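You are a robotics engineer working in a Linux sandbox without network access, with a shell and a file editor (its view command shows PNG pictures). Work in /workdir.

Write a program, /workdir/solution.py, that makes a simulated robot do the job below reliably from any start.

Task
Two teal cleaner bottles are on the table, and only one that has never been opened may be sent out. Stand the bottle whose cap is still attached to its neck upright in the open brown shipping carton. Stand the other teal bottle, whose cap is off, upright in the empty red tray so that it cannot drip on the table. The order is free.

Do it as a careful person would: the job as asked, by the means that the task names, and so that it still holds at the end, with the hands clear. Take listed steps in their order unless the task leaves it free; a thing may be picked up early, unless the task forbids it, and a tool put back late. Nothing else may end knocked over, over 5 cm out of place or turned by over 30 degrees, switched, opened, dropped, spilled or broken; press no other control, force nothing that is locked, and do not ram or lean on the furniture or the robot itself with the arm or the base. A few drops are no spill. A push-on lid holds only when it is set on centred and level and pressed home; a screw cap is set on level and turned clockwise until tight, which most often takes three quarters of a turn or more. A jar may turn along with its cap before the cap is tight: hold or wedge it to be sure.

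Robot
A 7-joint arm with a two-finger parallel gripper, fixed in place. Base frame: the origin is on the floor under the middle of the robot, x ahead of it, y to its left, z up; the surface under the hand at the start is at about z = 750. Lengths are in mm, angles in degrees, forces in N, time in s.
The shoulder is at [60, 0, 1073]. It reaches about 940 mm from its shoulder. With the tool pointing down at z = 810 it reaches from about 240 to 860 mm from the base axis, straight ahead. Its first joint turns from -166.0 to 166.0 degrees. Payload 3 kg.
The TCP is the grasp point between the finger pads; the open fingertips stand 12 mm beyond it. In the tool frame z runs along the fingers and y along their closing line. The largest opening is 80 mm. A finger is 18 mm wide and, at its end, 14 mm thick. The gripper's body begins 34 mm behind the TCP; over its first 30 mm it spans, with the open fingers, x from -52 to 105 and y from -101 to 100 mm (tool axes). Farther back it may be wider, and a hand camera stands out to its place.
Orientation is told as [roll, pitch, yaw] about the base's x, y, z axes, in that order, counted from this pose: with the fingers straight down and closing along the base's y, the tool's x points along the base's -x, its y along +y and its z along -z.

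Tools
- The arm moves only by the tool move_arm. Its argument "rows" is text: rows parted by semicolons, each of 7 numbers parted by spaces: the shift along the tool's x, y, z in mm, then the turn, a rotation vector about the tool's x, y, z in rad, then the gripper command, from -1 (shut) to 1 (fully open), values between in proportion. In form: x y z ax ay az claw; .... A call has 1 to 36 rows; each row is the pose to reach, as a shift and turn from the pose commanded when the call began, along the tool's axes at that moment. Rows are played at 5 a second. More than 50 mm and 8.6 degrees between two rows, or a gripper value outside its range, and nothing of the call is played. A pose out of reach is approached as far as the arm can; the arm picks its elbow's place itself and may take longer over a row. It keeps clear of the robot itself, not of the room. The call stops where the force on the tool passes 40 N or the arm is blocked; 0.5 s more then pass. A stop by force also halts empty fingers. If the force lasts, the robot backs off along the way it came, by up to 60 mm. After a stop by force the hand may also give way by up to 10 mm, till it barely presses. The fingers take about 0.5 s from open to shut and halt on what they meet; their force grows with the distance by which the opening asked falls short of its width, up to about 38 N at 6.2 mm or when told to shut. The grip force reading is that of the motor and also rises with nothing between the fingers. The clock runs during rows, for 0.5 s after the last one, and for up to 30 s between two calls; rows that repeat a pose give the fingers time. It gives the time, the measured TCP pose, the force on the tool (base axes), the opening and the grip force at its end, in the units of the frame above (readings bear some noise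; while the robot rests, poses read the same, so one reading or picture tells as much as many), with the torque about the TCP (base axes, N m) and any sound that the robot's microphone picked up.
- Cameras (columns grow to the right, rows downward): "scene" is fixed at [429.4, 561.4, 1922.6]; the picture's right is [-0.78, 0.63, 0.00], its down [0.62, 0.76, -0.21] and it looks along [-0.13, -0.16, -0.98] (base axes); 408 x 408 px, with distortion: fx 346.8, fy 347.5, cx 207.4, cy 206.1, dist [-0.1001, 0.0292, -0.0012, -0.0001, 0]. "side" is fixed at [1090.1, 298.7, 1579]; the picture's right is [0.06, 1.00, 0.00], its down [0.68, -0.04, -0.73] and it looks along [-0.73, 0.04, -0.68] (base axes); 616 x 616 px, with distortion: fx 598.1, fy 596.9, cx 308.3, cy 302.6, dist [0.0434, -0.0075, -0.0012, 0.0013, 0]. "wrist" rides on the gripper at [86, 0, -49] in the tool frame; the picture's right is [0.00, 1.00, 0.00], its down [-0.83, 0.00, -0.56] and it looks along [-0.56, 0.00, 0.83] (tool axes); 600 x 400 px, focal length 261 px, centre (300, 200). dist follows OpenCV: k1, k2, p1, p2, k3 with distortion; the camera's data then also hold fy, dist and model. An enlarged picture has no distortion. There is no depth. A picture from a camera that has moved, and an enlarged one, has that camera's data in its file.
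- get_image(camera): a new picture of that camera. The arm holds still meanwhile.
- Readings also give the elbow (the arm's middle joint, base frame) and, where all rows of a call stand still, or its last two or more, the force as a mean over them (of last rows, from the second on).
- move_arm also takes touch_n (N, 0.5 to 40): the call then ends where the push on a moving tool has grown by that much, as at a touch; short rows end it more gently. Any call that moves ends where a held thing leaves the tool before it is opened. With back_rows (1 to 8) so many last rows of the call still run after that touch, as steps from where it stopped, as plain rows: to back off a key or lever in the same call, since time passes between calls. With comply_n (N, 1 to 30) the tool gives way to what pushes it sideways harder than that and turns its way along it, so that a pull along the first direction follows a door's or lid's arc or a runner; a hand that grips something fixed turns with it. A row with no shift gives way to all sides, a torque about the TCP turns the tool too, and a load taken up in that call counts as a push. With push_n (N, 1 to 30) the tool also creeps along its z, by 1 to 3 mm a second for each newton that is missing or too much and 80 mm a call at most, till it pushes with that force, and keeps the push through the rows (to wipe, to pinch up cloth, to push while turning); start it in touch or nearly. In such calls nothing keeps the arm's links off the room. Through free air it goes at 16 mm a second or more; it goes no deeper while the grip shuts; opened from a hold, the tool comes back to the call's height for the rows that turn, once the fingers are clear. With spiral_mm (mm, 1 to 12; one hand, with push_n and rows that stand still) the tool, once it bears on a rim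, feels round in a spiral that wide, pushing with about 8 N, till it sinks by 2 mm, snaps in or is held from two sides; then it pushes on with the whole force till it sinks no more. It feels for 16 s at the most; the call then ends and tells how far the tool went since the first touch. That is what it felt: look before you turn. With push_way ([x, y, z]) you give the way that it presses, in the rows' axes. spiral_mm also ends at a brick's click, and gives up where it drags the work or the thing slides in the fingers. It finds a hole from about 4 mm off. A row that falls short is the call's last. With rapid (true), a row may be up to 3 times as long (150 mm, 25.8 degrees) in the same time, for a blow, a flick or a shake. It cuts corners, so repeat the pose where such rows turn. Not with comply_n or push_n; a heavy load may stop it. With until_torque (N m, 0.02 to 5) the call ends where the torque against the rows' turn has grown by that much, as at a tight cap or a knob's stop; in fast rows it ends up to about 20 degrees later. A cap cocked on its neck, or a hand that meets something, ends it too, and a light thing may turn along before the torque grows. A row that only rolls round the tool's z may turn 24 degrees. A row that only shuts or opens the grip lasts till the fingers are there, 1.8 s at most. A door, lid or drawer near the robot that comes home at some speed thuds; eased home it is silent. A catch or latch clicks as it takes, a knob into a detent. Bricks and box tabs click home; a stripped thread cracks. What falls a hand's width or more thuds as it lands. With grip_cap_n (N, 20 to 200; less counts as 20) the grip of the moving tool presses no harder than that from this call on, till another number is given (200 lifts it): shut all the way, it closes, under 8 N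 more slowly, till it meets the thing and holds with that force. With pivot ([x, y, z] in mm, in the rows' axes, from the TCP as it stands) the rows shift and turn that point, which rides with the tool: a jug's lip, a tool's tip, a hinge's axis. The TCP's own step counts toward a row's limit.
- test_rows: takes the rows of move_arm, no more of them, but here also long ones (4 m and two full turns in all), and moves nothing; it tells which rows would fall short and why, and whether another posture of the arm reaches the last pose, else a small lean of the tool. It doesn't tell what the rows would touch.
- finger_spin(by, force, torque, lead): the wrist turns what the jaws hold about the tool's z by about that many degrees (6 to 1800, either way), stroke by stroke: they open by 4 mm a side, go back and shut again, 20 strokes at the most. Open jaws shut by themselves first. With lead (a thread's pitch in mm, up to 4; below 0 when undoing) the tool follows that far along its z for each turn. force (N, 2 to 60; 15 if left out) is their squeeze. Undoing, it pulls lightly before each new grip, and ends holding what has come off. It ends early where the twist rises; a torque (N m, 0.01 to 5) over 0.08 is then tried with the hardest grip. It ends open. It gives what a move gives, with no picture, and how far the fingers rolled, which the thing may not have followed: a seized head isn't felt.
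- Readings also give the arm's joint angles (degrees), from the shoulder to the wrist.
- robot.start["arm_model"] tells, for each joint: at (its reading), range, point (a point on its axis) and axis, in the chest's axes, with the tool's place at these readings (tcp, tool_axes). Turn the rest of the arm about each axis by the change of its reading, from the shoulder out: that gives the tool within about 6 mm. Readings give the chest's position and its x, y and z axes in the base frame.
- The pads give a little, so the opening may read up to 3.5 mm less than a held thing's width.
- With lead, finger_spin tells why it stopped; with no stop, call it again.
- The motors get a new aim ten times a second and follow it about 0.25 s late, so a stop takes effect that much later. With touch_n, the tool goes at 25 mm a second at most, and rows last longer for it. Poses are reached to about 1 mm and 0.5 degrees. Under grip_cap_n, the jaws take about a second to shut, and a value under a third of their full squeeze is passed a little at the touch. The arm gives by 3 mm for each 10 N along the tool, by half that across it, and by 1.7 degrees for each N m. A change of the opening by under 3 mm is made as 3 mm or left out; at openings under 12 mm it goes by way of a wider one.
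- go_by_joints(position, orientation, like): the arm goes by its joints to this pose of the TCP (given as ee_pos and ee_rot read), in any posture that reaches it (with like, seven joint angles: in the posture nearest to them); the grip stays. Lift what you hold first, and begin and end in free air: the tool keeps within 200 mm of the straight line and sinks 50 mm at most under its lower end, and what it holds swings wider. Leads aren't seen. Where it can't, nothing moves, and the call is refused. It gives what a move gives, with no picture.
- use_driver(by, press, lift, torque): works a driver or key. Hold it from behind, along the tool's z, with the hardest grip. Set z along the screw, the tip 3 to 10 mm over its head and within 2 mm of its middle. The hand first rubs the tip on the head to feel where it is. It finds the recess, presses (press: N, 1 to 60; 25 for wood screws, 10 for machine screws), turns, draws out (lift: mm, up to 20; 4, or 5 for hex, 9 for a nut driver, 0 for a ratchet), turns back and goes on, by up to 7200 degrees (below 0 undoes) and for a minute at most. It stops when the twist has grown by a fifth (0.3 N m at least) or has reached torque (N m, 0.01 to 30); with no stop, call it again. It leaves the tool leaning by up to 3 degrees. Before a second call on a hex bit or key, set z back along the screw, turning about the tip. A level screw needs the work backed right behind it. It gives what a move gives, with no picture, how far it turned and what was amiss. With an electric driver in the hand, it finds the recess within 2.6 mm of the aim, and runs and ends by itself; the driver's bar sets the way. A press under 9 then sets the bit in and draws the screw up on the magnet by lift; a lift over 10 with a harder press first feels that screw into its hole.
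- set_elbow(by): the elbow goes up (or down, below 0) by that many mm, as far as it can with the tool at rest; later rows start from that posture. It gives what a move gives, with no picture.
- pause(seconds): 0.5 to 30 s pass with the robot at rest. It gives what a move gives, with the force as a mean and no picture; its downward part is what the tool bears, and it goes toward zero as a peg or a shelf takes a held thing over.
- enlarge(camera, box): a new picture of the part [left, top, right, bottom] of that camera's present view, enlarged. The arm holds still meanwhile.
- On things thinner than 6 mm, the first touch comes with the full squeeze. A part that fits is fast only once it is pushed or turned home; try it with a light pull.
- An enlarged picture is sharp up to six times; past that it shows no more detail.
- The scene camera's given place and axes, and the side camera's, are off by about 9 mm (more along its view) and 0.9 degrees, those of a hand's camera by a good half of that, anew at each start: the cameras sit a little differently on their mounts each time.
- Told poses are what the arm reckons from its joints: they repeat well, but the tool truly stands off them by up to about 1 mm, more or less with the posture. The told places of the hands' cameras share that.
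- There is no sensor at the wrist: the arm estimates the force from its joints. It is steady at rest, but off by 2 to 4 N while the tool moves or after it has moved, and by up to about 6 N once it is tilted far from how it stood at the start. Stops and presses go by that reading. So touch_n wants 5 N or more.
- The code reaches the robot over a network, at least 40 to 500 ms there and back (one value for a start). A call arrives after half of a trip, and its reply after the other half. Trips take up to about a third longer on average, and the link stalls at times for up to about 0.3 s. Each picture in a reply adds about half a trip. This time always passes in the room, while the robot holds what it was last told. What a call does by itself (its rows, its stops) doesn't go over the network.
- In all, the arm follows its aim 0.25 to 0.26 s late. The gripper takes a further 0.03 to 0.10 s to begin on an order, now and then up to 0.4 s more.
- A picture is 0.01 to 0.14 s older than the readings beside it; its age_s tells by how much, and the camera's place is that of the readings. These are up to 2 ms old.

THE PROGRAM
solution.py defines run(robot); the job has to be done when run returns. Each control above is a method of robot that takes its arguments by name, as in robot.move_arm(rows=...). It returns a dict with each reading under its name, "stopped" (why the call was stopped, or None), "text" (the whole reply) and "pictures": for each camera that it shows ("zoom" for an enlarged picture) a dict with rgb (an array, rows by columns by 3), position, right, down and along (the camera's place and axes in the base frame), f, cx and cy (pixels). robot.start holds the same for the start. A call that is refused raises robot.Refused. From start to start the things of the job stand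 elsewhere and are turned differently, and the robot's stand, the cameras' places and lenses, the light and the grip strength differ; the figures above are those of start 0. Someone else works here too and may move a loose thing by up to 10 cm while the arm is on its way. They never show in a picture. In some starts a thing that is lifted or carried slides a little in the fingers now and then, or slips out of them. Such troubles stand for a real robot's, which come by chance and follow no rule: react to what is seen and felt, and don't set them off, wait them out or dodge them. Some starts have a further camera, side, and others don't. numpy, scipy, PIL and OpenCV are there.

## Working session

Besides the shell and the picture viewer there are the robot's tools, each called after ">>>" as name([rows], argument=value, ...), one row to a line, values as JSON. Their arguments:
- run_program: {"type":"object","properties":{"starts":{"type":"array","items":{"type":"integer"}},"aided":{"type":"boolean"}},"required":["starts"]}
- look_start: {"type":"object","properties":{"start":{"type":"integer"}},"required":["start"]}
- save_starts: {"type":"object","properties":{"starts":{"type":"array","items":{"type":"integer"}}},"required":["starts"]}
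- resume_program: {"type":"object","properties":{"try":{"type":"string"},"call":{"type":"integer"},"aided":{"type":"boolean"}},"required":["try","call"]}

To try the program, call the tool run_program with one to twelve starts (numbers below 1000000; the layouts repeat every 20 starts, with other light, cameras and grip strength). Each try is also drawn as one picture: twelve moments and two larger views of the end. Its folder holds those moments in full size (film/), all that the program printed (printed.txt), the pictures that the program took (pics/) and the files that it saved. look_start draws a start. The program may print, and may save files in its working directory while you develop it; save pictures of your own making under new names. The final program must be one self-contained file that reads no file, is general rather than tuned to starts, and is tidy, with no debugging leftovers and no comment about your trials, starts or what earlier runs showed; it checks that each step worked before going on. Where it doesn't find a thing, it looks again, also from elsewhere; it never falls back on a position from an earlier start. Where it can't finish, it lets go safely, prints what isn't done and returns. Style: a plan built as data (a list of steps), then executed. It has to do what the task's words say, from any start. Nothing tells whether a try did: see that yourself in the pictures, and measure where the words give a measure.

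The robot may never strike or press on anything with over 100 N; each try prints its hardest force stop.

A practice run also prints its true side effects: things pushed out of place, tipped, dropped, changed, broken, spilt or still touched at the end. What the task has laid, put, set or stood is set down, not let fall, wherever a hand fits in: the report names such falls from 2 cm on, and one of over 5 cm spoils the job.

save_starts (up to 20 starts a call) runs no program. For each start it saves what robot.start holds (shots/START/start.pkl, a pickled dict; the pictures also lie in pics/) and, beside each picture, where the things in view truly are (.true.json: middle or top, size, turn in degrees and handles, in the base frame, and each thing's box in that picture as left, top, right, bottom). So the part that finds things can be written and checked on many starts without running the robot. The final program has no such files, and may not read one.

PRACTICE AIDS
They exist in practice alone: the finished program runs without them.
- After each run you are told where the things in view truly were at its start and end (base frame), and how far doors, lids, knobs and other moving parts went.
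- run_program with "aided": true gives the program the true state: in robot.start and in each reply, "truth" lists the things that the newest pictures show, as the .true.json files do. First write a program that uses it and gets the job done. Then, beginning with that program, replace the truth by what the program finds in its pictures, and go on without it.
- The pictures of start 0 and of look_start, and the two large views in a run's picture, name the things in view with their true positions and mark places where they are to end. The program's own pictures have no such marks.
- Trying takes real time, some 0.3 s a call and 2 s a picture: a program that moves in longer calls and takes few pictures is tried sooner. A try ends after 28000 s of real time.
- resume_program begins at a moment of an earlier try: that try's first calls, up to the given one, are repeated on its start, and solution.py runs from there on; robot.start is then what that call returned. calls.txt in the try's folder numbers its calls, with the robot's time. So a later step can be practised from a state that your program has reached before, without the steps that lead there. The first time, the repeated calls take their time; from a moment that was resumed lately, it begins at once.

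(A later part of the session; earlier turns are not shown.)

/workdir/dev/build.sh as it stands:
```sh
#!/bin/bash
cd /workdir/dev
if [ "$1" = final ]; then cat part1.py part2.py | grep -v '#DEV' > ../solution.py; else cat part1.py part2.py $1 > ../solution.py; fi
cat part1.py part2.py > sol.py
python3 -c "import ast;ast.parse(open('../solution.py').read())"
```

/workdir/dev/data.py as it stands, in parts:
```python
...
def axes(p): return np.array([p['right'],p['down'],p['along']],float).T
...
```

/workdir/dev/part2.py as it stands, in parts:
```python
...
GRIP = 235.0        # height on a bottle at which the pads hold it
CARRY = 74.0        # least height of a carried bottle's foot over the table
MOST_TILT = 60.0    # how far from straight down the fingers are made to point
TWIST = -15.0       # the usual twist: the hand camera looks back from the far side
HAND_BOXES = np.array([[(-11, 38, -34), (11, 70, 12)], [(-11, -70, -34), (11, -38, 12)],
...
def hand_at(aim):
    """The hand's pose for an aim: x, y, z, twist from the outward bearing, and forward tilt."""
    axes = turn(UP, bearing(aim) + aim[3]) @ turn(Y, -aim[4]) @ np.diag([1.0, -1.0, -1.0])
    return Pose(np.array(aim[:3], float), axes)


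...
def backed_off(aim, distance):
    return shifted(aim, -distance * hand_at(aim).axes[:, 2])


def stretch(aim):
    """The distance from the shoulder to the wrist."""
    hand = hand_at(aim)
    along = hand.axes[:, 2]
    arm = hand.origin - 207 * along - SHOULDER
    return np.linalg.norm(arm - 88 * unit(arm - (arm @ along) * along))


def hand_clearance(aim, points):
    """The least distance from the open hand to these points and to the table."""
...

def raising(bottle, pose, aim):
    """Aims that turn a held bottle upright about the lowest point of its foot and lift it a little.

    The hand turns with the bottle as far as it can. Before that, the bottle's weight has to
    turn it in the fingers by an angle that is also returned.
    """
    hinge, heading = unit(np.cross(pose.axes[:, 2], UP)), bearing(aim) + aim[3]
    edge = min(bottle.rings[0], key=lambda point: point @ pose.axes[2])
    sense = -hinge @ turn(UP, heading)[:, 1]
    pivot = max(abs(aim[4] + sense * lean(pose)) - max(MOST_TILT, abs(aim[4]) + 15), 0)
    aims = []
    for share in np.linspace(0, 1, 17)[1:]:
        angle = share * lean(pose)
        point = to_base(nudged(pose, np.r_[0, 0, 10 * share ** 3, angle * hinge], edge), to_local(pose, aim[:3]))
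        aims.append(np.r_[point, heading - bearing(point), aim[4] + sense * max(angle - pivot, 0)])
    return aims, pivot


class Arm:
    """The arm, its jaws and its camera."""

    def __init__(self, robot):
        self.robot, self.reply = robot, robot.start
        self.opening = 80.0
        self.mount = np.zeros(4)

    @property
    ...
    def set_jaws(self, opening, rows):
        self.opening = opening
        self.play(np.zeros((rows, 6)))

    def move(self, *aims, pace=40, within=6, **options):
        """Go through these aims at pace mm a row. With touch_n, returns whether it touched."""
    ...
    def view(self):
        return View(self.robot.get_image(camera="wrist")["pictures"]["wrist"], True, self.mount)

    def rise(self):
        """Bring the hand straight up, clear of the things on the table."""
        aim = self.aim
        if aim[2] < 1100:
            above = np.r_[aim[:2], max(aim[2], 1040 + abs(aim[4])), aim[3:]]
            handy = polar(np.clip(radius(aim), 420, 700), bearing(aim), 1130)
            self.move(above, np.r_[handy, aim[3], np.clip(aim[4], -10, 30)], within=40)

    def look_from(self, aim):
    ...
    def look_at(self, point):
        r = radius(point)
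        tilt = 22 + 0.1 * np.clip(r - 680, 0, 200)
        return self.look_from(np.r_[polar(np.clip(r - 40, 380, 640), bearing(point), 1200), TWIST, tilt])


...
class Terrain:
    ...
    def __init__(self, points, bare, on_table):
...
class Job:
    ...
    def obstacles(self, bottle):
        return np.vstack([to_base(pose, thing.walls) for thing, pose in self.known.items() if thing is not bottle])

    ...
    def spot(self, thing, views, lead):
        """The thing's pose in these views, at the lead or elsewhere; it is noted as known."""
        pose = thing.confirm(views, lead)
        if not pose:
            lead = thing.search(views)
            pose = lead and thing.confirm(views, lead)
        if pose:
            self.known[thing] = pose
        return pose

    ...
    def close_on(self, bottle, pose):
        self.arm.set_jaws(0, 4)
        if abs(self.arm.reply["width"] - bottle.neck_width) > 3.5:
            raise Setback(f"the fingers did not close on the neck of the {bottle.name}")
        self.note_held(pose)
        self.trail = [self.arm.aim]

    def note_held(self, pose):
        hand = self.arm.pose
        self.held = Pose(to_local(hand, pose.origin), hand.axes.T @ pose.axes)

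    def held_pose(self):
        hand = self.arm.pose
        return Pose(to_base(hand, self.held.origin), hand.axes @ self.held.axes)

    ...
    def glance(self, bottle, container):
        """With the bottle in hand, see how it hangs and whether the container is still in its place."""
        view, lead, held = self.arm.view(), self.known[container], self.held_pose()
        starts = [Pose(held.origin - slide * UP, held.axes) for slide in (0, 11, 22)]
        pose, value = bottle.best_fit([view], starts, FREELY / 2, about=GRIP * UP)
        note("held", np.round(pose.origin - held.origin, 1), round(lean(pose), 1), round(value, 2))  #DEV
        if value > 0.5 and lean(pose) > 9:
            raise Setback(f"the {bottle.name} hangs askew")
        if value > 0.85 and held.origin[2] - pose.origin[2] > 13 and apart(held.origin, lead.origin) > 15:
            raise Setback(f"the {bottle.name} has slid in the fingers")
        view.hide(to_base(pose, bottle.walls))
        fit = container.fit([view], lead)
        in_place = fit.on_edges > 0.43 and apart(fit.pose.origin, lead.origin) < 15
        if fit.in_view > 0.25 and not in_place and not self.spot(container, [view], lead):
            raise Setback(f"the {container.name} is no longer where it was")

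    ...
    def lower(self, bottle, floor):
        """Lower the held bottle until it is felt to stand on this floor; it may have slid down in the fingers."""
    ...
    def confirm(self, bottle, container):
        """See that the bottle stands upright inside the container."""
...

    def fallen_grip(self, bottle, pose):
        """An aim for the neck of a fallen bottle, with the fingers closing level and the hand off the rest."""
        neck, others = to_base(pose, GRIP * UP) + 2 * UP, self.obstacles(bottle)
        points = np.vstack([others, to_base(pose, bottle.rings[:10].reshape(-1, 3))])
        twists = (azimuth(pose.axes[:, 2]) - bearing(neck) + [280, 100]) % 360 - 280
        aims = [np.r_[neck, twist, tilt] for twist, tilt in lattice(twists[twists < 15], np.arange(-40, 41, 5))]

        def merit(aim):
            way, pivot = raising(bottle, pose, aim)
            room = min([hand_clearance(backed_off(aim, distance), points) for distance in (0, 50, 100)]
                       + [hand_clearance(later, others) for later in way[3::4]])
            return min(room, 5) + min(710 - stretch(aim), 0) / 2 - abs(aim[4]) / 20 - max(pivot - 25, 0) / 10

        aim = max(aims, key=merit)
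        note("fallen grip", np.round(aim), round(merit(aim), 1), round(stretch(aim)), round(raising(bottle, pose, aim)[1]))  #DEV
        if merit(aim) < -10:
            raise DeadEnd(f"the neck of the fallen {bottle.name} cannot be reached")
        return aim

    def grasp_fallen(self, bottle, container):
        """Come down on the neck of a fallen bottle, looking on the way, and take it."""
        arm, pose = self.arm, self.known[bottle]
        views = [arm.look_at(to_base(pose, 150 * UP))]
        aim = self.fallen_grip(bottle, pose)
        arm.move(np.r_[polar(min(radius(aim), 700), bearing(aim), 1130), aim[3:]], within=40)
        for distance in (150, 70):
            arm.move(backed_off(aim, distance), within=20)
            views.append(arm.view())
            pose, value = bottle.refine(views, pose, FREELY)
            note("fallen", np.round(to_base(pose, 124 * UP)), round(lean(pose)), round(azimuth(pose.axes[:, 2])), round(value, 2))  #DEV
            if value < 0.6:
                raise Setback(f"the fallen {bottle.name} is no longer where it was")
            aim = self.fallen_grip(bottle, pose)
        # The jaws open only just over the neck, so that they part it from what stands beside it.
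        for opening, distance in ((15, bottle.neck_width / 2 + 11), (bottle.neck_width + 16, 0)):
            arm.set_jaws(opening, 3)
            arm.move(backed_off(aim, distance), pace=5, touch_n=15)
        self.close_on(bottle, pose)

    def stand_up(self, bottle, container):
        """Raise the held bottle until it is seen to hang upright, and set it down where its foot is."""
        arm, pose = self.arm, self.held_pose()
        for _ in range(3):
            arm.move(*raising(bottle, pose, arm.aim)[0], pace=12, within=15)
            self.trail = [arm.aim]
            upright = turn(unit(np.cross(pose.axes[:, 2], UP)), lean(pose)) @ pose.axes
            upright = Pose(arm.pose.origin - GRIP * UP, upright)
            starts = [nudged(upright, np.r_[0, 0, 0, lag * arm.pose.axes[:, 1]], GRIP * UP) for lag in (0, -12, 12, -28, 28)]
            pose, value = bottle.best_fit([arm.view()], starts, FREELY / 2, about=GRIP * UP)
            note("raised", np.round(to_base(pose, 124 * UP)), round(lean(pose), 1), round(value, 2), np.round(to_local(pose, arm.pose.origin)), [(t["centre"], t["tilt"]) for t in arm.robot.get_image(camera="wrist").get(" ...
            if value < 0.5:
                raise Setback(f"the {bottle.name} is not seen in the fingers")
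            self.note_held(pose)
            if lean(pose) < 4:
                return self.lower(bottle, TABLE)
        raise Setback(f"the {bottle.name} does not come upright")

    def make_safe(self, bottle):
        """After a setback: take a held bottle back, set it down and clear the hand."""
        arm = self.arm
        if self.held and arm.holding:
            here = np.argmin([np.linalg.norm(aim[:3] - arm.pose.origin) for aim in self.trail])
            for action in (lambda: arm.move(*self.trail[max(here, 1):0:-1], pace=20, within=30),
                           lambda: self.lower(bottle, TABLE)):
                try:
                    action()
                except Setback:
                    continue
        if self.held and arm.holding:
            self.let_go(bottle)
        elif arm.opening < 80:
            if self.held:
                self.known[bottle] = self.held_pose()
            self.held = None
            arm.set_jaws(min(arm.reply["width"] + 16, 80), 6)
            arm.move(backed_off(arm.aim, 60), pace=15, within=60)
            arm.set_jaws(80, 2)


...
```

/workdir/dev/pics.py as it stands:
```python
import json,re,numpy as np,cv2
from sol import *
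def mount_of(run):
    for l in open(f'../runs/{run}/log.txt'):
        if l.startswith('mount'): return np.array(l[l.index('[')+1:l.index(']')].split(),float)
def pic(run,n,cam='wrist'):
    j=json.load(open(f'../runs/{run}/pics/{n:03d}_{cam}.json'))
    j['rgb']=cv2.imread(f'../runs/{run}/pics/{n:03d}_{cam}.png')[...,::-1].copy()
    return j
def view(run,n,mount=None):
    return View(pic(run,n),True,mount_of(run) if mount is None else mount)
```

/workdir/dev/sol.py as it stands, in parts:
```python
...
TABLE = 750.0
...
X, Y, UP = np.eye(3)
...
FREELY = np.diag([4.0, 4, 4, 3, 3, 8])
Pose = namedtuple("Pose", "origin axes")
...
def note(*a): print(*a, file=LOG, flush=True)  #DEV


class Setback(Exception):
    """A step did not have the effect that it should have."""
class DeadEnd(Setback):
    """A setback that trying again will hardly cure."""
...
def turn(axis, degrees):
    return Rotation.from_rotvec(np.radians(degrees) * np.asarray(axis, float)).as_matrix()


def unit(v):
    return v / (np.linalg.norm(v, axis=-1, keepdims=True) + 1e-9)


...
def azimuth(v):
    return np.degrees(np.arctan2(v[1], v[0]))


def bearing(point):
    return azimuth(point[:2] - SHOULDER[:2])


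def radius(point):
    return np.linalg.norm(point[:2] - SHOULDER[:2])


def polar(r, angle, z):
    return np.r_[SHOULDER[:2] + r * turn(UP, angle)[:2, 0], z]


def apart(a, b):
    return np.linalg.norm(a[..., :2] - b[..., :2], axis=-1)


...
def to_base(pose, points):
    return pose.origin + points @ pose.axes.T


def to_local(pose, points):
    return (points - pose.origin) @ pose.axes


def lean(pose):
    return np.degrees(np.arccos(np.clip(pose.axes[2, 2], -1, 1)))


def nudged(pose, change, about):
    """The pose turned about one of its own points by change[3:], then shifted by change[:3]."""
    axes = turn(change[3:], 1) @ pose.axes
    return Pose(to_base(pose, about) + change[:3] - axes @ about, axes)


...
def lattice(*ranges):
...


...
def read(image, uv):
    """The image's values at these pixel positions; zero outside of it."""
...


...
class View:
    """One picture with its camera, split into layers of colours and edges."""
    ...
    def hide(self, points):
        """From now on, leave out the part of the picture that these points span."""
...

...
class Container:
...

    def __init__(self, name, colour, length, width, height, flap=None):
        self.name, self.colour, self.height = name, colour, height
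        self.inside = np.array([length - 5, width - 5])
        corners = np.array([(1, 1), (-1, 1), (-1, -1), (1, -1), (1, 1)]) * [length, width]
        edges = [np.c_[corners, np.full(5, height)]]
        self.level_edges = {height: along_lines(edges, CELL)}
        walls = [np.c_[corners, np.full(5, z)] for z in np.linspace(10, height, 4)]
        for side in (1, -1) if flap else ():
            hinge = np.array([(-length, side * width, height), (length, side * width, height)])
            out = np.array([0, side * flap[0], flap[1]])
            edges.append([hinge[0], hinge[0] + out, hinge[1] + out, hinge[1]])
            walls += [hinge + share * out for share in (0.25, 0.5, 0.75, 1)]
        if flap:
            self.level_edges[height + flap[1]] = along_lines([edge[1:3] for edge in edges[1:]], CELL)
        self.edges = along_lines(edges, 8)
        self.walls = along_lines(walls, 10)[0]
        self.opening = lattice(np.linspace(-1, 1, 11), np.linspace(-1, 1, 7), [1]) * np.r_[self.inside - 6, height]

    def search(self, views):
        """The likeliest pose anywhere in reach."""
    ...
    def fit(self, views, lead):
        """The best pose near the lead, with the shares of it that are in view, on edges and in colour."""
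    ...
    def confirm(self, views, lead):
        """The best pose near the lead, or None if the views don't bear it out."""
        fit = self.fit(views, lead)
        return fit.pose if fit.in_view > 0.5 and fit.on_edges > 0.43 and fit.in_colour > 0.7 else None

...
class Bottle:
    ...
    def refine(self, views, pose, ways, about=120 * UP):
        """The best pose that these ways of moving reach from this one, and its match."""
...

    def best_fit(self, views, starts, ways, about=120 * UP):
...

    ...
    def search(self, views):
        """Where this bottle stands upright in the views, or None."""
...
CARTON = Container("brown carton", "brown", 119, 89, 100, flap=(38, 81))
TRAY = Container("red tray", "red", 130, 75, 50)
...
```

View /workdir/runs/041_start3/film.png

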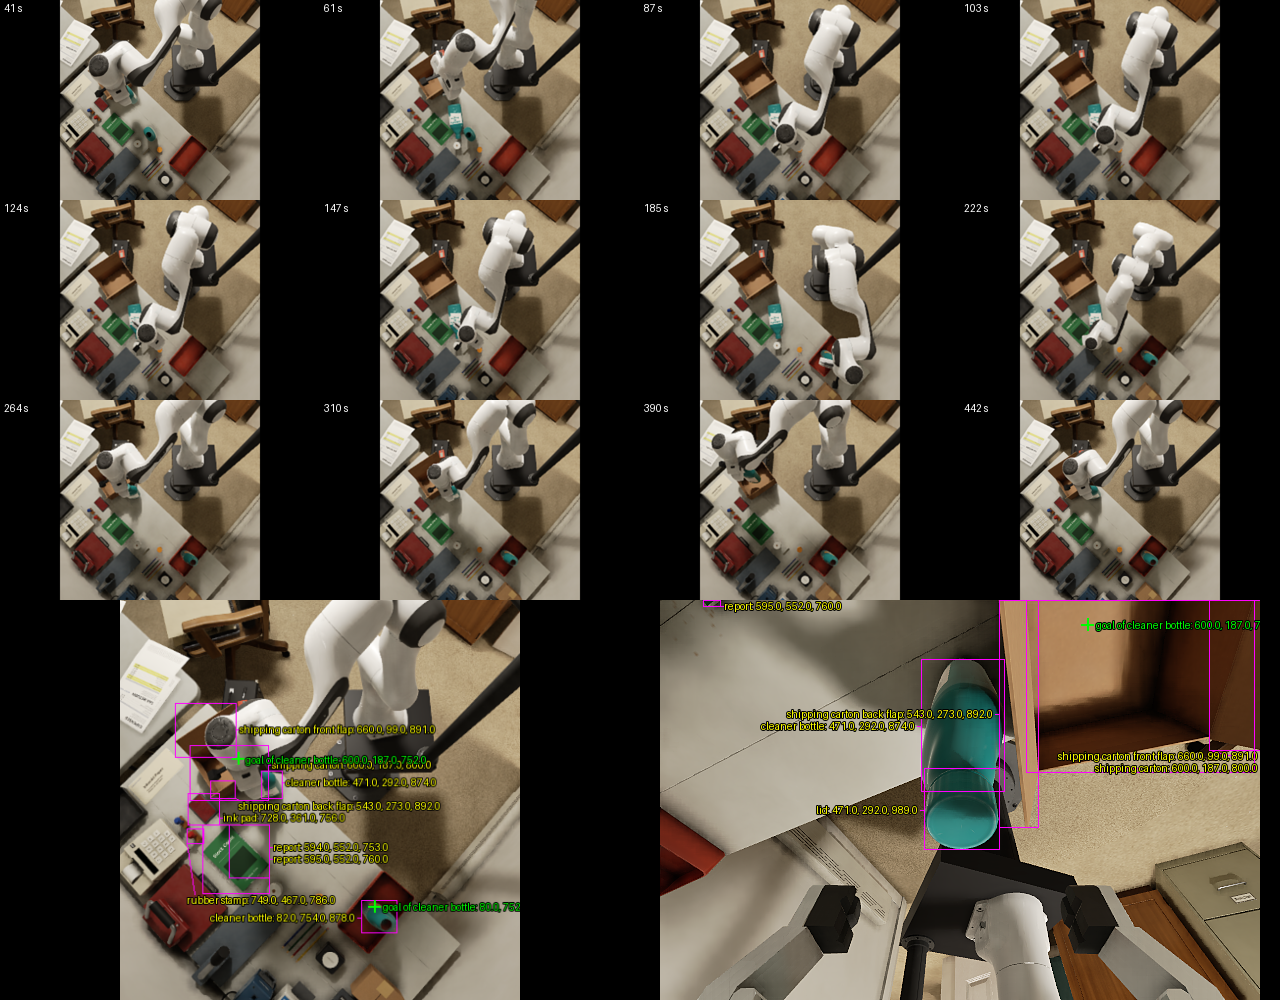

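```bash
cd /workdir/dev; python3 - <<'EOF'
s=open('part2.py').read()
a=s.index("def raising(bottle, pose, aim):"); b=s.index("class Arm:")
s=s[:a]+'''def raising(bottle, pose, aim):
    """Aims that turn a held bottle upright about the lowest point of its foot, and end just over that point."""
    hinge, across = unit(np.cross(pose.axes[:, 2], UP)), hand_at(aim).axes[:, 1]
    edge = min(bottle.rings[0], key=lambda point: point @ pose.axes[2])
    last_shift = turn(hinge, lean(pose)) @ pose.axes @ edge + 12 * UP
    aims = []
    for share in np.linspace(0, 1, 17)[1:]:
        raised = nudged(pose, np.r_[share ** 3 * last_shift, share * lean(pose) * hinge], edge)
        point = to_base(raised, to_local(pose, aim[:3]))
        twist = aim[3] + bearing(aim) - bearing(point)
        twist += share ** 3 * (np.clip(twist, -250, -30) - twist)  # keeps the wrist off its limits
        aims.append(np.r_[point, twist, aim[4] + share * lean(pose) * (hinge @ across)])
    return aims


'''+s[b:]
s=s.replace('''MOST_TILT = 60.0    # how far from straight down the fingers are made to point
''','')
a=s.index("        def merit(aim):"); b=s.index("        if merit(aim) < -10:")
s=s[:a]+'''        def merit(aim):
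            way = raising(bottle, pose, aim)[3::4]
            room = min([hand_clearance(backed_off(aim, distance), points) for distance in (0, 50, 100)]
                       + [hand_clearance(later, others) for later in [*way, backed_off(way[-1], 70)]])
            too_far = max(map(stretch, [aim, *way])) - 710
            return min(room, 5) - max(too_far, 0) / 2 - abs(aim[4]) / 20 - max(abs(way[-1][4]) - 70, 0) / 8

        aim = max(aims, key=merit)
        note("fallen grip", np.round(aim), round(merit(aim), 1), round(stretch(aim)), np.round(raising(bottle, pose, aim)[-1]))  #DEV
'''+s[b:]
a=s.index("    def stand_up(self, bottle, container):"); b=s.index("    def make_safe(self, bottle):")
s=s[:a]+'''    def stand_up(self, bottle, container):
        """Raise the held bottle, turn the hand until it is seen to hang upright, and set it down."""
        arm = self.arm
        self.trail += raising(bottle, self.held_pose(), arm.aim)
        arm.move(*self.trail[1:], pace=12, within=15)
        for _ in range(4):
            across = arm.pose.axes[:, 1]
            starts = [nudged(self.held_pose(), np.r_[0, 0, 0, lag * across], GRIP * UP) for lag in (0, -12, 12)]
            pose, value = bottle.best_fit([arm.view()], starts, FREELY / 2, about=GRIP * UP)
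            note("raised", np.round(to_base(pose, 124 * UP)), round(lean(pose), 1), round(value, 2), np.round(to_local(pose, arm.pose.origin)), [(t["centre"], t["tilt"]) for t in arm.robot.get_image(camera="wrist").get("truth") or [] if t["name"] == "cleaner bottle"])  #DEV
            if value > 0.45:
                self.note_held(pose)
            slant = np.degrees(np.cross(self.held_pose().axes[:, 2], UP) @ across)
            if abs(slant) < 3:
                return self.lower(bottle, TABLE)
            arm.move(arm.aim + [0, 0, 0, 0, slant], within=15)
        raise Setback(f"the {bottle.name} does not come upright")

'''+s[b:]
open('part2.py','w').write(s)
EOF
./build.sh; cat > tc.py <<'EOF'
import glob,os,sys,re
from pics import *
import sol
sol.note=lambda *a:None
res=[]
for run in sorted(os.path.basename(p) for p in glob.glob('../runs/030_*')+glob.glob('../runs/019_*')):
    calls=[l.split() for l in open(f'../runs/{run}/calls.txt')]
    pics=sorted(int(os.path.basename(p)[:3]) for p in glob.glob(f'../runs/{run}/pics/*_wrist.png'))
    gi=[int(c[0]) for c in calls if c[-1]=='get_image']
    # picture numbers of get_image calls
    ns=[n for n in pics if n>0]
    out=[]
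    try: vs=[view(run,n) for n in ns[:40]]
    except Exception as e: print(run,e); continue
    vs=[v for v in vs if v.picture['position'][2]>1150]
    sv=[v for v in vs if v.picture['position'][2]>1300][-3:] or vs[:3]
    for c in (CARTON,TRAY):
        lead=c.search(sv)
        if not lead: continue
        f=c.fit(sv,lead); worst=[]
        for v in vs[::3]:
            v2=View(v.picture,True,mount_of(run)); v2.hide(to_base(f.pose,c.walls))
            l=c.search([v2])
            if l:
                g=c.fit([v2],l)
                if g.in_view>0.5 and g.in_colour>0.7: worst.append(round(float(g.on_edges),2))
        out.append((c.name,round(float(f.on_edges),2),sorted(worst)[-3:]))
    print(run,len(vs),out,flush=True)
EOF
ls ../runs/030_start31/pics | head -20; timeout 550 python3 tc.py
```

```text
000_scene.json
000_scene.png
000_side.json
000_side.png
000_wrist.json
000_wrist.png
005_wrist.json
005_wrist.png
008_wrist.json
008_wrist.png
010_wrist.json
010_wrist.png
013_wrist.json
013_wrist.png
015_wrist.json
015_wrist.png
018_wrist.json
018_wrist.png
023_wrist.json
023_wrist.png
019_start21 33 [('brown carton', 0.59, [0.21, 0.21, 0.34]), ('red tray', 0.57, [0.32])]
019_start22 18 [('brown carton', 0.55, [0.18, 0.18, 0.2]), ('red tray', 0.66, [])]
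019_start23 16 [('brown carton', 0.54, [0.12, 0.13, 0.22]), ('red tray', 0.6, [0.41])]
019_start24 10 [('brown carton', 0.6, [0.2, 0.24, 0.29]), ('red tray', 0.54, [])]
019_start25 10 [('brown carton', 0.61, [0.1, 0.18, 0.18]), ('red tray', 0.57, [])]
019_start26 12 [('brown carton', 0.59, []), ('red tray', 0.55, [])]
019_start27 16 [('brown carton', 0.47, [0.2, 0.22, 0.22]), ('red tray', 0.51, [])]
019_start28 12 [('brown carton', 0.65, []), ('red tray', 0.59, [])]
019_start29 10 [('brown carton', 0.64, [0.12, 0.19]), ('red tray', 0.6, [0.46])]
019_start30 17 [('brown carton', 0.54, []), ('red tray', 0.56, [])]
030_start31 11 [('brown carton', 0.64, [0.17, 0.18, 0.2]), ('red tray', 0.51, [0.49, 0.5])]
030_start32 10 [('brown carton', 0.57, [0.09, 0.2, 0.26]), ('red tray', 0.58, [])]
030_start33 14 [('brown carton', 0.54, [0.22, 0.22, 0.22]), ('red tray', 0.6, [])]
030_start34 11 [('brown carton', 0.49, [0.16, 0.18, 0.19]), ('red tray', 0.63, [])]
030_start35 39 [('brown carton', 0.61, [0.23, 0.23, 0.23]), ('red tray', 0.52, [])]
030_start36 10 [('brown carton', 0.46, [0.23]), ('red tray', 0.43, [])]
030_start37 11 [('brown carton', 0.56, [0.08, 0.19, 0.26]), ('red tray', 0.51, [])]
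030_start38 12 [('brown carton', 0.61, [0.13, 0.24]), ('red tray', 0.6, [0.56])]
030_start39 16 [('brown carton', 0.6, [0.09, 0.14, 0.22]), ('red tray', 0.63, [0.43, 0.43])]
030_start40 10 [('brown carton', 0.6, [0.14, 0.16, 0.26]), ('red tray', 0.57, [0.45])]
```

>>> resume_program(try="038_start3", call=22, aided=true)

```text
start 3: the program ran to its end; ended at 171 s after 79 calls; force stops 0; side effects: floor cleaner tipped; floor cleaner was dropped, not set down; picture: runs/042_start3/film.png
truly, at the start (base frame, mm): cleaner bottle middle [313.0, 414.0, 874.0], turned -33.0 degrees; shipping carton top [600.0, 188.0, 752.0], turned 34.0 degrees; cleaner bottle middle [343.0, 586.0, 874.0], turned -58.0 degrees; outgoing post tray top [80.0, 752.0, 752.0], turned -132.0 degrees; lid middle [313.0, 414.0, 989.0], turned -33.0 degrees; shipping carton back flap middle [541.0, 276.0, 891.0], turned to 115.0 degrees (shut 0.0, open 130.0); shipping carton middle [600.0, 187.0, 800.0], turned 34.0 degrees; paper roll middle [438.0, 658.0, 778.0], turned -135.0 degrees; report middle [594.0, 552.0, 760.0], turned -133.0 degrees; report middle [594.0, 552.0, 753.0], turned -135.0 degrees; shipping carton front flap middle [660.0, 99.0, 891.0], turned to 115.0 degrees (shut 0.0, open 130.0); lid middle [283.0, 707.0, 762.0], turned -135.0 degrees
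truly, at the end (base frame, mm): cleaner bottle middle [451.0, 497.0, 781.0], turned 8.0 degrees; shipping carton top [600.0, 188.0, 752.0], turned 34.0 degrees; cleaner bottle middle [80.0, 752.0, 878.0], turned -33.0 degrees; outgoing post tray top [80.0, 752.0, 752.0], turned -132.0 degrees; shipping carton back flap middle [541.0, 276.0, 891.0], turned to 115.0 degrees (shut 0.0, open 130.0); lid middle [436.0, 612.0, 781.0], turned 8.0 degrees
truly, parts that move: shipping carton back flap turns from 0 (shut) to 130 (open) degrees: 115 at the start, 115 to 115 on the way, 115 at the end; shipping carton front flap turns from 0 (shut) to 130 (open) degrees: 115 at the start, 115 to 115 on the way, 115 at the end; heavy stapler lever turns from 0 (shut) to 32 (open) degrees: -0 at the start, -0 to -0 on the way, -0 at the end; postal scale tare key slides from 0 (shut) to 3 (open) mm: -0 at the start, -0 to -0 on the way, -0 at the end; hole punch lever turns from 0 (shut) to 34 (open) degrees: -0 at the start, -0 to -0 on the way, -0 at the end
locate: the capped bottle has fallen over
grasp_fallen: the neck of the fallen capped bottle cannot be reached
confirm: the capped bottle has fallen over
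grasp_fallen: the arm fell short of its aim
locate: the capped bottle has fallen over
grasp_fallen: the arm fell short of its aim
locate: the capped bottle has fallen over
grasp_fallen: the neck of the fallen capped bottle cannot be reached
Not done: the capped bottle does not stand in the brown carton.
```

```bash
cd /workdir; grep -v "match\|fallen?" runs/042_start3/log.txt | cut -c1-300 | awk '/== confirm .*capped/{f=1} f' | sed -n 1,60p; grep -h "^brown carton\|^red tray" runs/03[08]_*/log.txt | tr -d '[]' | awk '{n=NF; if ($(n-2)>0.5 && $n>0.7) print $1, $(n-1)}' | sort | uniq -c | sort -k2,2 -k3,3n | awk '$3<0.5'
```

```text
== confirm ['capped bottle', 'brown carton']
   107.1 [432.1, 344.1, 1201.1, -15.3, 22.1] F [-0.9, 0.5, -1.8] w 79.9 13  
   109.7 [256.2, 482.0, 1249.8, -15.2, 34.0] F [1.7, -0.9, -0.5] w 79.9 7  
   112.0 [442.3, 352.8, 1249.3, -14.7, 34.1] F [-0.2, -0.9, 0.2] w 79.9 7  
   114.3 [554.8, 158.2, 1250.0, -15.0, 33.7] F [-0.4, 0.5, -0.5] w 79.9 7  
!! the capped bottle has fallen over
== grasp_fallen ['capped bottle', 'brown carton']
   119.7 [425.7, 493.2, 1198.2, -15.3, 21.7] F [0.4, -0.7, -0.1] w 79.9 11  
fallen grip [ 438.  608.  780. -141.   25.] -8.8 707 [ 462.  372. 1002. -125.  -66.]
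   124.7 [428.8, 586.1, 1136.3, -129.4, 24.6] F [0.8, 3.2, -0.1] w 79.9 22  ['out of reach, approached as far as the arm can: row 20 (row 20: the arm is stretched; short by 5.0 mm and 5.0 degrees)']
   125.7 [427.7, 601.5, 1089.1, -131.7, 24.6] F [-1.6, 1.5, 0.1] w 79.9 7  ['out of reach, approached as far as the arm can: row 2 (row 2: the arm is stretched; short by 29.0 mm and 1.0 degrees)']
!! the arm fell short of its aim
== locate ['capped bottle', 'brown carton']
   126.6 [426.4, 598.4, 1099.2, -131.7, 24.6] F [-2.9, 2.1, -1.4] w 79.9 3  ['out of reach, approached as far as the arm can: row 1 (row 1: the arm is stretched; short by 11.0 mm and 0.0 degrees)']
   130.4 [563.7, 175.5, 1199.2, -15.0, 22.0] F [0.0, 1.5, 0.3] w 79.9 14  
brown carton [602. 189.  34.] [1.   0.6  0.97]
   132.8 [439.4, 348.9, 1199.9, -15.0, 22.0] F [0.6, -0.5, -0.8] w 79.9 7  
   135.3 [259.2, 481.4, 1250.0, -15.2, 34.1] F [0.8, -2.5, 0.3] w 79.9 7  
   137.7 [443.1, 351.5, 1250.3, -14.7, 34.0] F [0.1, -0.4, 1.1] w 79.9 7  
   140.0 [555.5, 156.2, 1251.0, -14.9, 34.0] F [-1.5, 2.5, 0.4] w 79.9 7  
!! the capped bottle has fallen over
== grasp_fallen ['capped bottle', 'brown carton']
   145.3 [425.1, 491.8, 1199.4, -15.1, 21.8] F [0.9, 0.4, -0.1] w 79.9 11  
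fallen grip [ 438.  607.  782. -141.   25.] -5.0 707 [ 466.  371. 1010. -126.  -68.]
   150.2 [429.7, 584.1, 1135.8, -130.0, 24.5] F [0.5, 0.6, -0.5] w 79.9 22  ['out of reach, approached as far as the arm can: row 20 (row 20: the arm is stretched; short by 6.0 mm and 5.0 degrees)']
   151.3 [429.0, 603.6, 1080.9, -132.8, 24.5] F [-0.4, 2.5, -1.0] w 79.9 7  ['out of reach, approached as far as the arm can: row 2 (row 2: the arm is stretched; short by 20.0 mm and 1.0 degrees)']
!! the arm fell short of its aim
== locate ['capped bottle', 'brown carton']
   152.2 [428.1, 600.3, 1091.4, -132.7, 24.6] F [-1.5, 1.9, -0.8] w 79.9 3  ['out of reach, approached as far as the arm can: row 1 (row 1: the arm is stretched; short by 13.0 mm and 0.0 degrees)']
   156.2 [565.5, 176.1, 1200.3, -15.0, 21.8] F [0.2, -0.2, 0.4] w 79.9 15  
brown carton [603. 189.  34.] [1.   0.6  0.98]
   158.5 [435.3, 346.4, 1199.6, -15.1, 22.3] F [0.8, 0.9, -0.9] w 79.9 7  
   160.9 [257.8, 480.4, 1251.2, -14.9, 33.9] F [-0.6, -2.2, 0.2] w 79.9 7  
   163.4 [442.9, 352.4, 1249.6, -15.0, 34.2] F [0.1, -0.9, 0.2] w 79.9 7  
   165.7 [556.1, 158.0, 1249.9, -14.6, 33.8] F [-0.2, 0.1, -0.6] w 79.9 7  
!! the capped bottle has fallen over
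== grasp_fallen ['capped bottle', 'brown carton']
   171.1 [426.7, 493.4, 1198.7, -15.5, 21.9] F [-0.7, -0.6, 0.8] w 79.9 11  
fallen grip [ 438.  608.  781. -141.   25.] -10.0 707 [ 462.  372.  999. -125.  -65.]
!! the neck of the fallen capped bottle cannot be reached
      1 brown 0.49
```

```bash
cd /workdir/dev; python3 - <<'EOF'
s=open('part2.py').read()
a=s.index("        def merit(aim):"); b=s.index("        aim = max(aims, key=merit)")
s=s[:a]+'''        def merit(aim):
            down = [backed_off(aim, distance) for distance in (200, 150, 100, 50, 0)]
            up = raising(bottle, pose, aim)[3::4]
            room = min([hand_clearance(step, points) for step in down]
                       + [hand_clearance(step, others) for step in [*up, backed_off(up[-1], 70)]])
            too_far = max(map(stretch, down[1:] + up)) - 705
            return min(room, 0) - max(too_far, 0) / 2 - abs(aim[4]) / 20 - max(abs(up[-1][4]) - 75, 0) / 8

'''+s[b:]
s=s.replace("        if merit(aim) < -10:","        if merit(aim) < -16:")
s=s.replace('''        arm.move(np.r_[polar(min(radius(aim), 700), bearing(aim), 1130), aim[3:]], within=40)
        for distance in (150, 70):''','''        arm.move(np.r_[polar(min(radius(aim), 650), bearing(aim), 1100), aim[3], 0], within=40)
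        for distance in (150, 70):''')
open('part2.py','w').write(s)
p=open('part1.py').read()
p=p.replace('''    def __init__(self, name, colour, length, width, height, flap=None):
        self.name, self.colour, self.height = name, colour, height
''','''    def __init__(self, name, colour, length, width, height, flap=None):
        self.name, self.colour, self.height = name, colour, height
        self.least_on_edges = 0.35 if flap else 0.43  # a flap may stand at another angle
''')
p=p.replace('''        return fit.pose if fit.in_view > 0.5 and fit.on_edges > 0.43 and fit.in_colour > 0.7 else None''','''        good = fit.in_view > 0.5 and fit.on_edges > self.least_on_edges and fit.in_colour > 0.7
        return fit.pose if good else None''')
open('part1.py','w').write(p)
s=open('part2.py').read()
s=s.replace("in_place = fit.on_edges > 0.43 and","in_place = fit.on_edges > container.least_on_edges and")
open('part2.py','w').write(s)
EOF
./build.sh; cat > tc2.py <<'EOF'
import glob,os,sys,re
from pics import *
import sol
sol.note=lambda *a:None
for run in ['019_start29','030_start31','030_start38','030_start40','030_start39']:
    ns=[n for n in sorted(int(os.path.basename(p)[:3]) for p in glob.glob(f'../runs/{run}/pics/*_wrist.png')) if n>0]
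    vs=[(n,view(run,n)) for n in ns[:40]]
    vs=[(n,v) for n,v in vs if v.picture['position'][2]>1150]
    sv=[v for n,v in vs[:3]]
    c=TRAY
    f=c.fit(sv,c.search(sv)); print(run,np.round(f.pose.origin),np.round(f[1:],2))
    for n,v in vs:
        v2=View(v.picture,True,mount_of(run)); v2.hide(to_base(f.pose,c.walls))
        l=c.search([v2])
        if l:
            g=c.fit([v2],l)
            if g.in_view>0.5 and g.in_colour>0.7 and g.on_edges>0.35: print('   ',n,np.round(g.pose.origin),np.round(g[1:],2))
EOF
timeout 550 python3 tc2.py
```

```text
019_start29 [ 28. 764. 750.] [1.   0.6  0.96]
    5 [714. 703. 750.] [0.64 0.46 0.76]
    10 [759. 687. 750.] [0.87 0.4  0.82]
030_start31 [122. 667. 750.] [1.   0.51 0.98]
    10 [776. 643. 750.] [0.58 0.48 0.9 ]
    13 [778. 636. 750.] [0.51 0.5  0.75]
    37 [778. 636. 750.] [0.52 0.49 0.76]
030_start38 [146. 687. 750.] [1.   0.6  0.99]
    5 [790. 632. 750.] [0.6  0.56 0.81]
    10 [818. 602. 750.] [0.84 0.41 0.81]
030_start40 [ 86. 712. 750.] [1.   0.57 0.99]
    4 [744. 668. 750.] [0.63 0.45 0.82]
    9 [792. 652. 750.] [0.84 0.43 0.92]
030_start39 [ 34. 769. 750.] [1.   0.63 0.99]
    5 [748. 666. 750.] [0.55 0.43 0.77]
    10 [784. 641. 750.] [0.79 0.44 0.78]
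    62 [794. 655. 750.] [0.65 0.43 0.87]
```

>>> resume_program(try="038_start3", call=22, aided=true)

```text
start 3: the program ran to its end; ended at 131 s after 54 calls; force stops 0; side effects: floor cleaner tipped; floor cleaner was dropped, not set down; picture: runs/043_start3/film.png
truly, at the start (base frame, mm): cleaner bottle middle [313.0, 414.0, 874.0], turned -33.0 degrees; shipping carton top [600.0, 188.0, 752.0], turned 34.0 degrees; cleaner bottle middle [343.0, 586.0, 874.0], turned -58.0 degrees; outgoing post tray top [80.0, 752.0, 752.0], turned -132.0 degrees; lid middle [313.0, 414.0, 989.0], turned -33.0 degrees; shipping carton back flap middle [541.0, 276.0, 891.0], turned to 115.0 degrees (shut 0.0, open 130.0); shipping carton middle [600.0, 187.0, 800.0], turned 34.0 degrees; paper roll middle [438.0, 658.0, 778.0], turned -135.0 degrees; report middle [594.0, 552.0, 760.0], turned -133.0 degrees; report middle [594.0, 552.0, 753.0], turned -135.0 degrees; shipping carton front flap middle [660.0, 99.0, 891.0], turned to 115.0 degrees (shut 0.0, open 130.0); lid middle [283.0, 707.0, 762.0], turned -135.0 degrees
truly, at the end (base frame, mm): cleaner bottle middle [451.0, 497.0, 781.0], turned 8.0 degrees; shipping carton top [600.0, 188.0, 752.0], turned 34.0 degrees; cleaner bottle middle [78.0, 752.0, 878.0], turned -32.0 degrees; outgoing post tray top [80.0, 752.0, 752.0], turned -132.0 degrees; lid middle [436.0, 612.0, 781.0], turned 8.0 degrees; paper roll middle [443.0, 670.0, 778.0], turned -124.0 degrees; staple strip middle [382.0, 721.0, 755.0], turned -45.0 degrees; heavy stapler lever middle [602.0, 864.0, 954.0], turned to -0.0 degrees (shut 0.0, open 32.0); lid middle [283.0, 707.0, 762.0], turned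 -135.0 degrees; report middle [595.0, 552.0, 760.0], turned -133.0 degrees; report middle [594.0, 552.0, 753.0], turned -135.0 degrees; pencil middle [364.0, 824.0, 753.0], turned -45.0 degrees; pencil middle [347.0, 841.0, 753.0], turned -45.0 degrees; pencil middle [330.0, 858.0, 753.0], turned -45.0 degrees; pencil middle [313.0, 875.0, 753.0], turned -45.0 degrees; hole punch lever middle [788.0, 738.0, 929.0], turned to -0.0 degrees (shut 0.0, open 34.0)
truly, parts that move: shipping carton back flap turns from 0 (shut) to 130 (open) degrees: 115 at the start, 115 to 115 on the way, 115 at the end; shipping carton front flap turns from 0 (shut) to 130 (open) degrees: 115 at the start, 115 to 115 on the way, 115 at the end; heavy stapler lever turns from 0 (shut) to 32 (open) degrees: -0 at the start, -0 to -0 on the way, -0 at the end; postal scale tare key slides from 0 (shut) to 3 (open) mm: -0 at the start, -0 to -0 on the way, -0 at the end; heavy stapler staple magazine slides from 0 (shut) to 85 (open) mm: 0 at the start, 0 to 0 on the way, 0 at the end; hole punch lever turns from 0 (shut) to 34 (open) degrees: -0 at the start, -0 to -0 on the way, -0 at the end
locate: the capped bottle has fallen over
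grasp_fallen: the neck of the fallen capped bottle cannot be reached
confirm: the capped bottle has fallen over
grasp_fallen: the neck of the fallen capped bottle cannot be reached
locate: the arm fell short of its aim
locate: the arm fell short of its aim
Not done: the capped bottle does not stand in the brown carton.
```

```bash
cd /workdir; grep -v "match\|fallen?" runs/043_start3/log.txt | cut -c1-300 | awk '/== confirm .*capped/{f=1} f' | sed -n 1,60p; grep "fallen grip" runs/043_start3/log.txt
```

```text
== confirm ['capped bottle', 'brown carton']
   107.2 [439.5, 354.4, 1199.7, -14.8, 21.7] F [-0.3, 1.3, -1.8] w 79.9 13  
   109.8 [252.5, 483.8, 1249.1, -15.5, 33.9] F [1.7, -1.7, -1.1] w 79.9 7  
   112.1 [440.9, 355.7, 1249.8, -14.6, 33.8] F [-1.0, -1.3, -1.2] w 79.9 7  
   114.4 [552.8, 161.5, 1249.5, -14.9, 34.2] F [0.1, -0.3, -1.0] w 79.9 7  
!! the capped bottle has fallen over
== grasp_fallen ['capped bottle', 'brown carton']
   120.2 [427.5, 491.1, 1201.2, -15.1, 22.1] F [0.2, -0.6, 0.5] w 79.9 10  
fallen grip [ 438.  608.  781. -141.   15.] -14.3 676 [ 456.  370. 1010. -126.  -78.]
   126.4 [402.8, 552.3, 1099.6, -140.3, 0.2] F [1.4, -0.4, -0.2] w 79.9 22  
   128.2 [431.9, 647.0, 925.3, -141.0, 14.8] F [-1.2, -0.1, -0.8] w 79.9 6  
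fallen [453. 497. 769.] 87 98 1.0
fallen grip [ 438.  607.  777. -141.   15.] -27.6 676 [ 454.  372.  981. -126.  -72.]
!! the neck of the fallen capped bottle cannot be reached
== locate ['capped bottle', 'brown carton']
   130.0 [430.9, 646.6, 1017.2, -140.8, 14.8] F [-0.3, 3.6, 0.6] w 79.9 7  ['out of reach, approached as far as the arm can: row 3 (row 3: the arm is stretched; short by 19.0 mm and 0.0 degrees)']
!! the arm fell short of its aim
== locate ['capped bottle', 'brown carton']
   130.8 [430.4, 644.3, 1026.0, -140.9, 14.7] F [1.3, 0.5, 0.3] w 79.9 5  ['out of reach, approached as far as the arm can: row 1 (row 1: the arm is stretched; short by 21.0 mm and 0.0 degrees)']
!! the arm fell short of its aim
fallen grip [ 437.  614.  774. -141.   10.] -47.5 667 [ 475.  379. 1008. -125.  -84.]
fallen grip [ 438.  608.  781. -141.   15.] -14.3 676 [ 456.  370. 1010. -126.  -78.]
fallen grip [ 438.  607.  777. -141.   15.] -27.6 676 [ 454.  372.  981. -126.  -72.]
```

```bash
cd /workdir/dev; python3 - <<'EOF'
s=open('part2.py').read()
a=s.index("def raising(bottle, pose, aim):"); b=s.index("class Arm:")
s=s[:a]+'''def drawn_in(aim):
    """The aim, moved towards the shoulder if it would overstretch the arm."""
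    return np.r_[polar(radius(aim) - 1.3 * max(stretch(aim) - 690, 0), bearing(aim), aim[2]), aim[3:]]


def raising(bottle, pose, aim, last_twist):
    """Aims that turn a held bottle upright about the lowest point of its foot, to end just over that point."""
    hinge, across = unit(np.cross(pose.axes[:, 2], UP)), hand_at(aim).axes[:, 1]
    edge = min(bottle.rings[0], key=lambda point: point @ pose.axes[2])
    spin = last_twist + (bearing(to_base(pose, edge)) - bearing(aim) + 180) % 360 - 180 - aim[3]
    aims = []
    for share in np.linspace(0, 1, 9):
        axes = turn(UP, share ** 2 * spin) @ turn(hinge, share * lean(pose)) @ pose.axes
        foot = to_base(pose, edge) + share ** 3 * 12 * UP - (1 - share ** 3) * axes @ edge
        point = foot + axes @ to_local(pose, aim[:3])
        twist = aim[3] + share ** 2 * spin + (bearing(aim) - bearing(point) + 180) % 360 - 180
        aims.append(np.r_[point, twist, aim[4] + share * lean(pose) * (hinge @ across)])
    return aims


'''+s[b:]
s=s.replace('''            above = np.r_[aim[:2], max(aim[2], 1040 + abs(aim[4])), aim[3:]]
            handy = polar(np.clip(radius(aim), 420, 700), bearing(aim), 1130)
            self.move(above, np.r_[handy, aim[3], np.clip(aim[4], -10, 30)], within=40)
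''','''            above = np.r_[aim[:2], max(aim[2], 1040 + abs(aim[4])), aim[3:]]
            handy = np.r_[polar(max(radius(aim), 420), bearing(aim), 1130), aim[3], np.clip(aim[4], -10, 30)]
            self.move(drawn_in(above), drawn_in(handy), within=40)
''')
a=s.index("    def fallen_grip(self, bottle, pose):"); b=s.index("    def stand_up(self, bottle, container):")
s=s[:a]+'''    def choose_raising(self, bottle, pose):
        """Aims from a grip on a fallen bottle's neck to its hanging upright that keep the hand off the rest."""
        neck, others = to_base(pose, GRIP * UP) + 2 * UP, self.obstacles(bottle)
        points = np.vstack([others, to_base(pose, bottle.rings[:10].reshape(-1, 3))])
        twists = (azimuth(pose.axes[:, 2]) - bearing(neck) + [280, 100]) % 360 - 280
        choices = lattice(twists[twists < 15], np.arange(-40, 41, 5), [-35, -90, -145, -215])

        def merit(way):
            down = [backed_off(way[0], distance) for distance in (200, 150, 100, 50, 0)]
            room = min([hand_clearance(aim, points) for aim in down]
                       + [hand_clearance(aim, others) for aim in [*way[2::2], backed_off(way[-1], 70)]])
            too_far = max(map(stretch, down[1:] + way[2::2])) - 700
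            awkward = abs(way[0][4]) / 20 + max(abs(way[-1][4]) - 75, 0) / 8 + abs(way[-1][3] - way[0][3]) / 60
            return min(room, 0) - max(too_far, 0) / 2 - awkward

        way = max((raising(bottle, pose, np.r_[neck, choice[:2]], choice[2]) for choice in choices), key=merit)
        note("fallen grip", np.round(way[0]), round(merit(way), 1), round(stretch(way[0])), np.round(way[-1]))  #DEV
        if merit(way) < -16:
            raise DeadEnd(f"the neck of the fallen {bottle.name} cannot be reached")
        return way

    def grasp_fallen(self, bottle, container):
        """Come down on the neck of a fallen bottle, looking on the way, and take it."""
        arm, pose, views = self.arm, self.known[bottle], []

        def look_again(view):
            views.append(view)
            seen, value = bottle.refine(views, pose, FREELY)
            note("fallen", np.round(to_base(seen, 124 * UP)), round(lean(seen)), round(azimuth(seen.axes[:, 2])), round(value, 2))  #DEV
            if value < 0.6:
                raise Setback(f"the fallen {bottle.name} is no longer where it was")
            sunk = TABLE - to_base(seen, bottle.rings)[..., 2].min()
            return Pose(seen.origin + max(sunk, 0) * UP, seen.axes)

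        pose = look_again(arm.look_at(to_base(pose, 150 * UP)))
        way = self.choose_raising(bottle, pose)
        arm.move(drawn_in(np.r_[way[0][:2], 1100, way[0][3], 0]), within=40)
        for distance in (150, 70):
            arm.move(backed_off(way[0], distance), within=20)
            pose = look_again(arm.view())
            way = self.choose_raising(bottle, pose)
        # The jaws open only just over the neck, so that they part it from what stands beside it.
        for opening, distance in ((15, bottle.neck_width / 2 + 11), (bottle.neck_width + 16, 0)):
            arm.set_jaws(opening, 3)
            arm.move(backed_off(way[0], distance), pace=5, touch_n=15)
        self.close_on(bottle, pose)
        self.trail = way

'''+s[b:]
s=s.replace('''        self.trail += raising(bottle, self.held_pose(), arm.aim)
''','')
s=s.replace('''        pose = thing.confirm(views, lead)
        if not pose:
            lead = thing.search(views)
            pose = lead and thing.confirm(views, lead)
''','''        pose = thing.confirm(views, lead)
        if not pose:
            other = thing.search(views)
            pose = other and apart(other.origin, lead.origin) < 250 and thing.confirm(views, other)
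''')
s=s.replace('''"""The thing's pose in these views, at the lead or elsewhere; it is noted as known."""''','''"""The thing's pose in these views, at the lead or around it; it is noted as known."""''')
open('part2.py','w').write(s)
EOF
./build.sh
```

```text
(no output)
```

>>> resume_program(try="038_start3", call=22, aided=true)

```text
start 3: the program ran to its end; ended at 201 s after 93 calls; force stops 0; side effects: none; picture: runs/044_start3/film.png
truly, at the start (base frame, mm): cleaner bottle middle [313.0, 414.0, 874.0], turned -33.0 degrees; shipping carton top [600.0, 188.0, 752.0], turned 34.0 degrees; cleaner bottle middle [343.0, 586.0, 874.0], turned -58.0 degrees; outgoing post tray top [80.0, 752.0, 752.0], turned -132.0 degrees; lid middle [313.0, 414.0, 989.0], turned -33.0 degrees; shipping carton back flap middle [541.0, 276.0, 891.0], turned to 115.0 degrees (shut 0.0, open 130.0); shipping carton middle [600.0, 187.0, 800.0], turned 34.0 degrees; paper roll middle [438.0, 658.0, 778.0], turned -135.0 degrees; report middle [594.0, 552.0, 760.0], turned -133.0 degrees; report middle [594.0, 552.0, 753.0], turned -135.0 degrees; shipping carton front flap middle [660.0, 99.0, 891.0], turned to 115.0 degrees (shut 0.0, open 130.0); lid middle [283.0, 707.0, 762.0], turned -135.0 degrees
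truly, at the end (base frame, mm): cleaner bottle middle [605.0, 191.0, 877.0], turned -103.0 degrees; cleaner bottle middle [81.0, 752.0, 878.0], turned -33.0 degrees; outgoing post tray top [80.0, 752.0, 752.0], turned -132.0 degrees; lid middle [605.0, 191.0, 992.0], turned -103.0 degrees; shipping carton back flap middle [541.0, 276.0, 891.0], turned to 115.0 degrees (shut 0.0, open 130.0); shipping carton front flap middle [660.0, 99.0, 891.0], turned to 115.0 degrees (shut 0.0, open 130.0); shipping carton middle [600.0, 187.0, 800.0], turned 34.0 degrees
truly, parts that move: shipping carton back flap turns from 0 (shut) to 130 (open) degrees: 115 at the start, 115 to 115 on the way, 115 at the end; shipping carton front flap turns from 0 (shut) to 130 (open) degrees: 115 at the start, 115 to 115 on the way, 115 at the end; heavy stapler lever turns from 0 (shut) to 32 (open) degrees: -0 at the start, -0 to -0 on the way, -0 at the end; postal scale tare key slides from 0 (shut) to 3 (open) mm: -0 at the start, -0 to -0 on the way, -0 at the end; hole punch lever turns from 0 (shut) to 34 (open) degrees: -0 at the start, -0 to -0 on the way, -0 at the end; heavy stapler staple magazine slides from 0 (shut) to 85 (open) mm: 0 at the start, 0 to 0 on the way, 0 at the end; hole punch chad tray slides from 0 (shut) to 120 (open) mm: 0 at the start, 0 to 0 on the way, 0 at the end; adding machine zero key slides from 0 (shut) to 3 (open) mm: -0 at the start, -0 to -0 on the way, -0 at the end
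locate: the capped bottle has fallen over
grasp_fallen: the neck of the fallen capped bottle cannot be reached
confirm: the capped bottle has fallen over
Both bottles stand where they belong.
```

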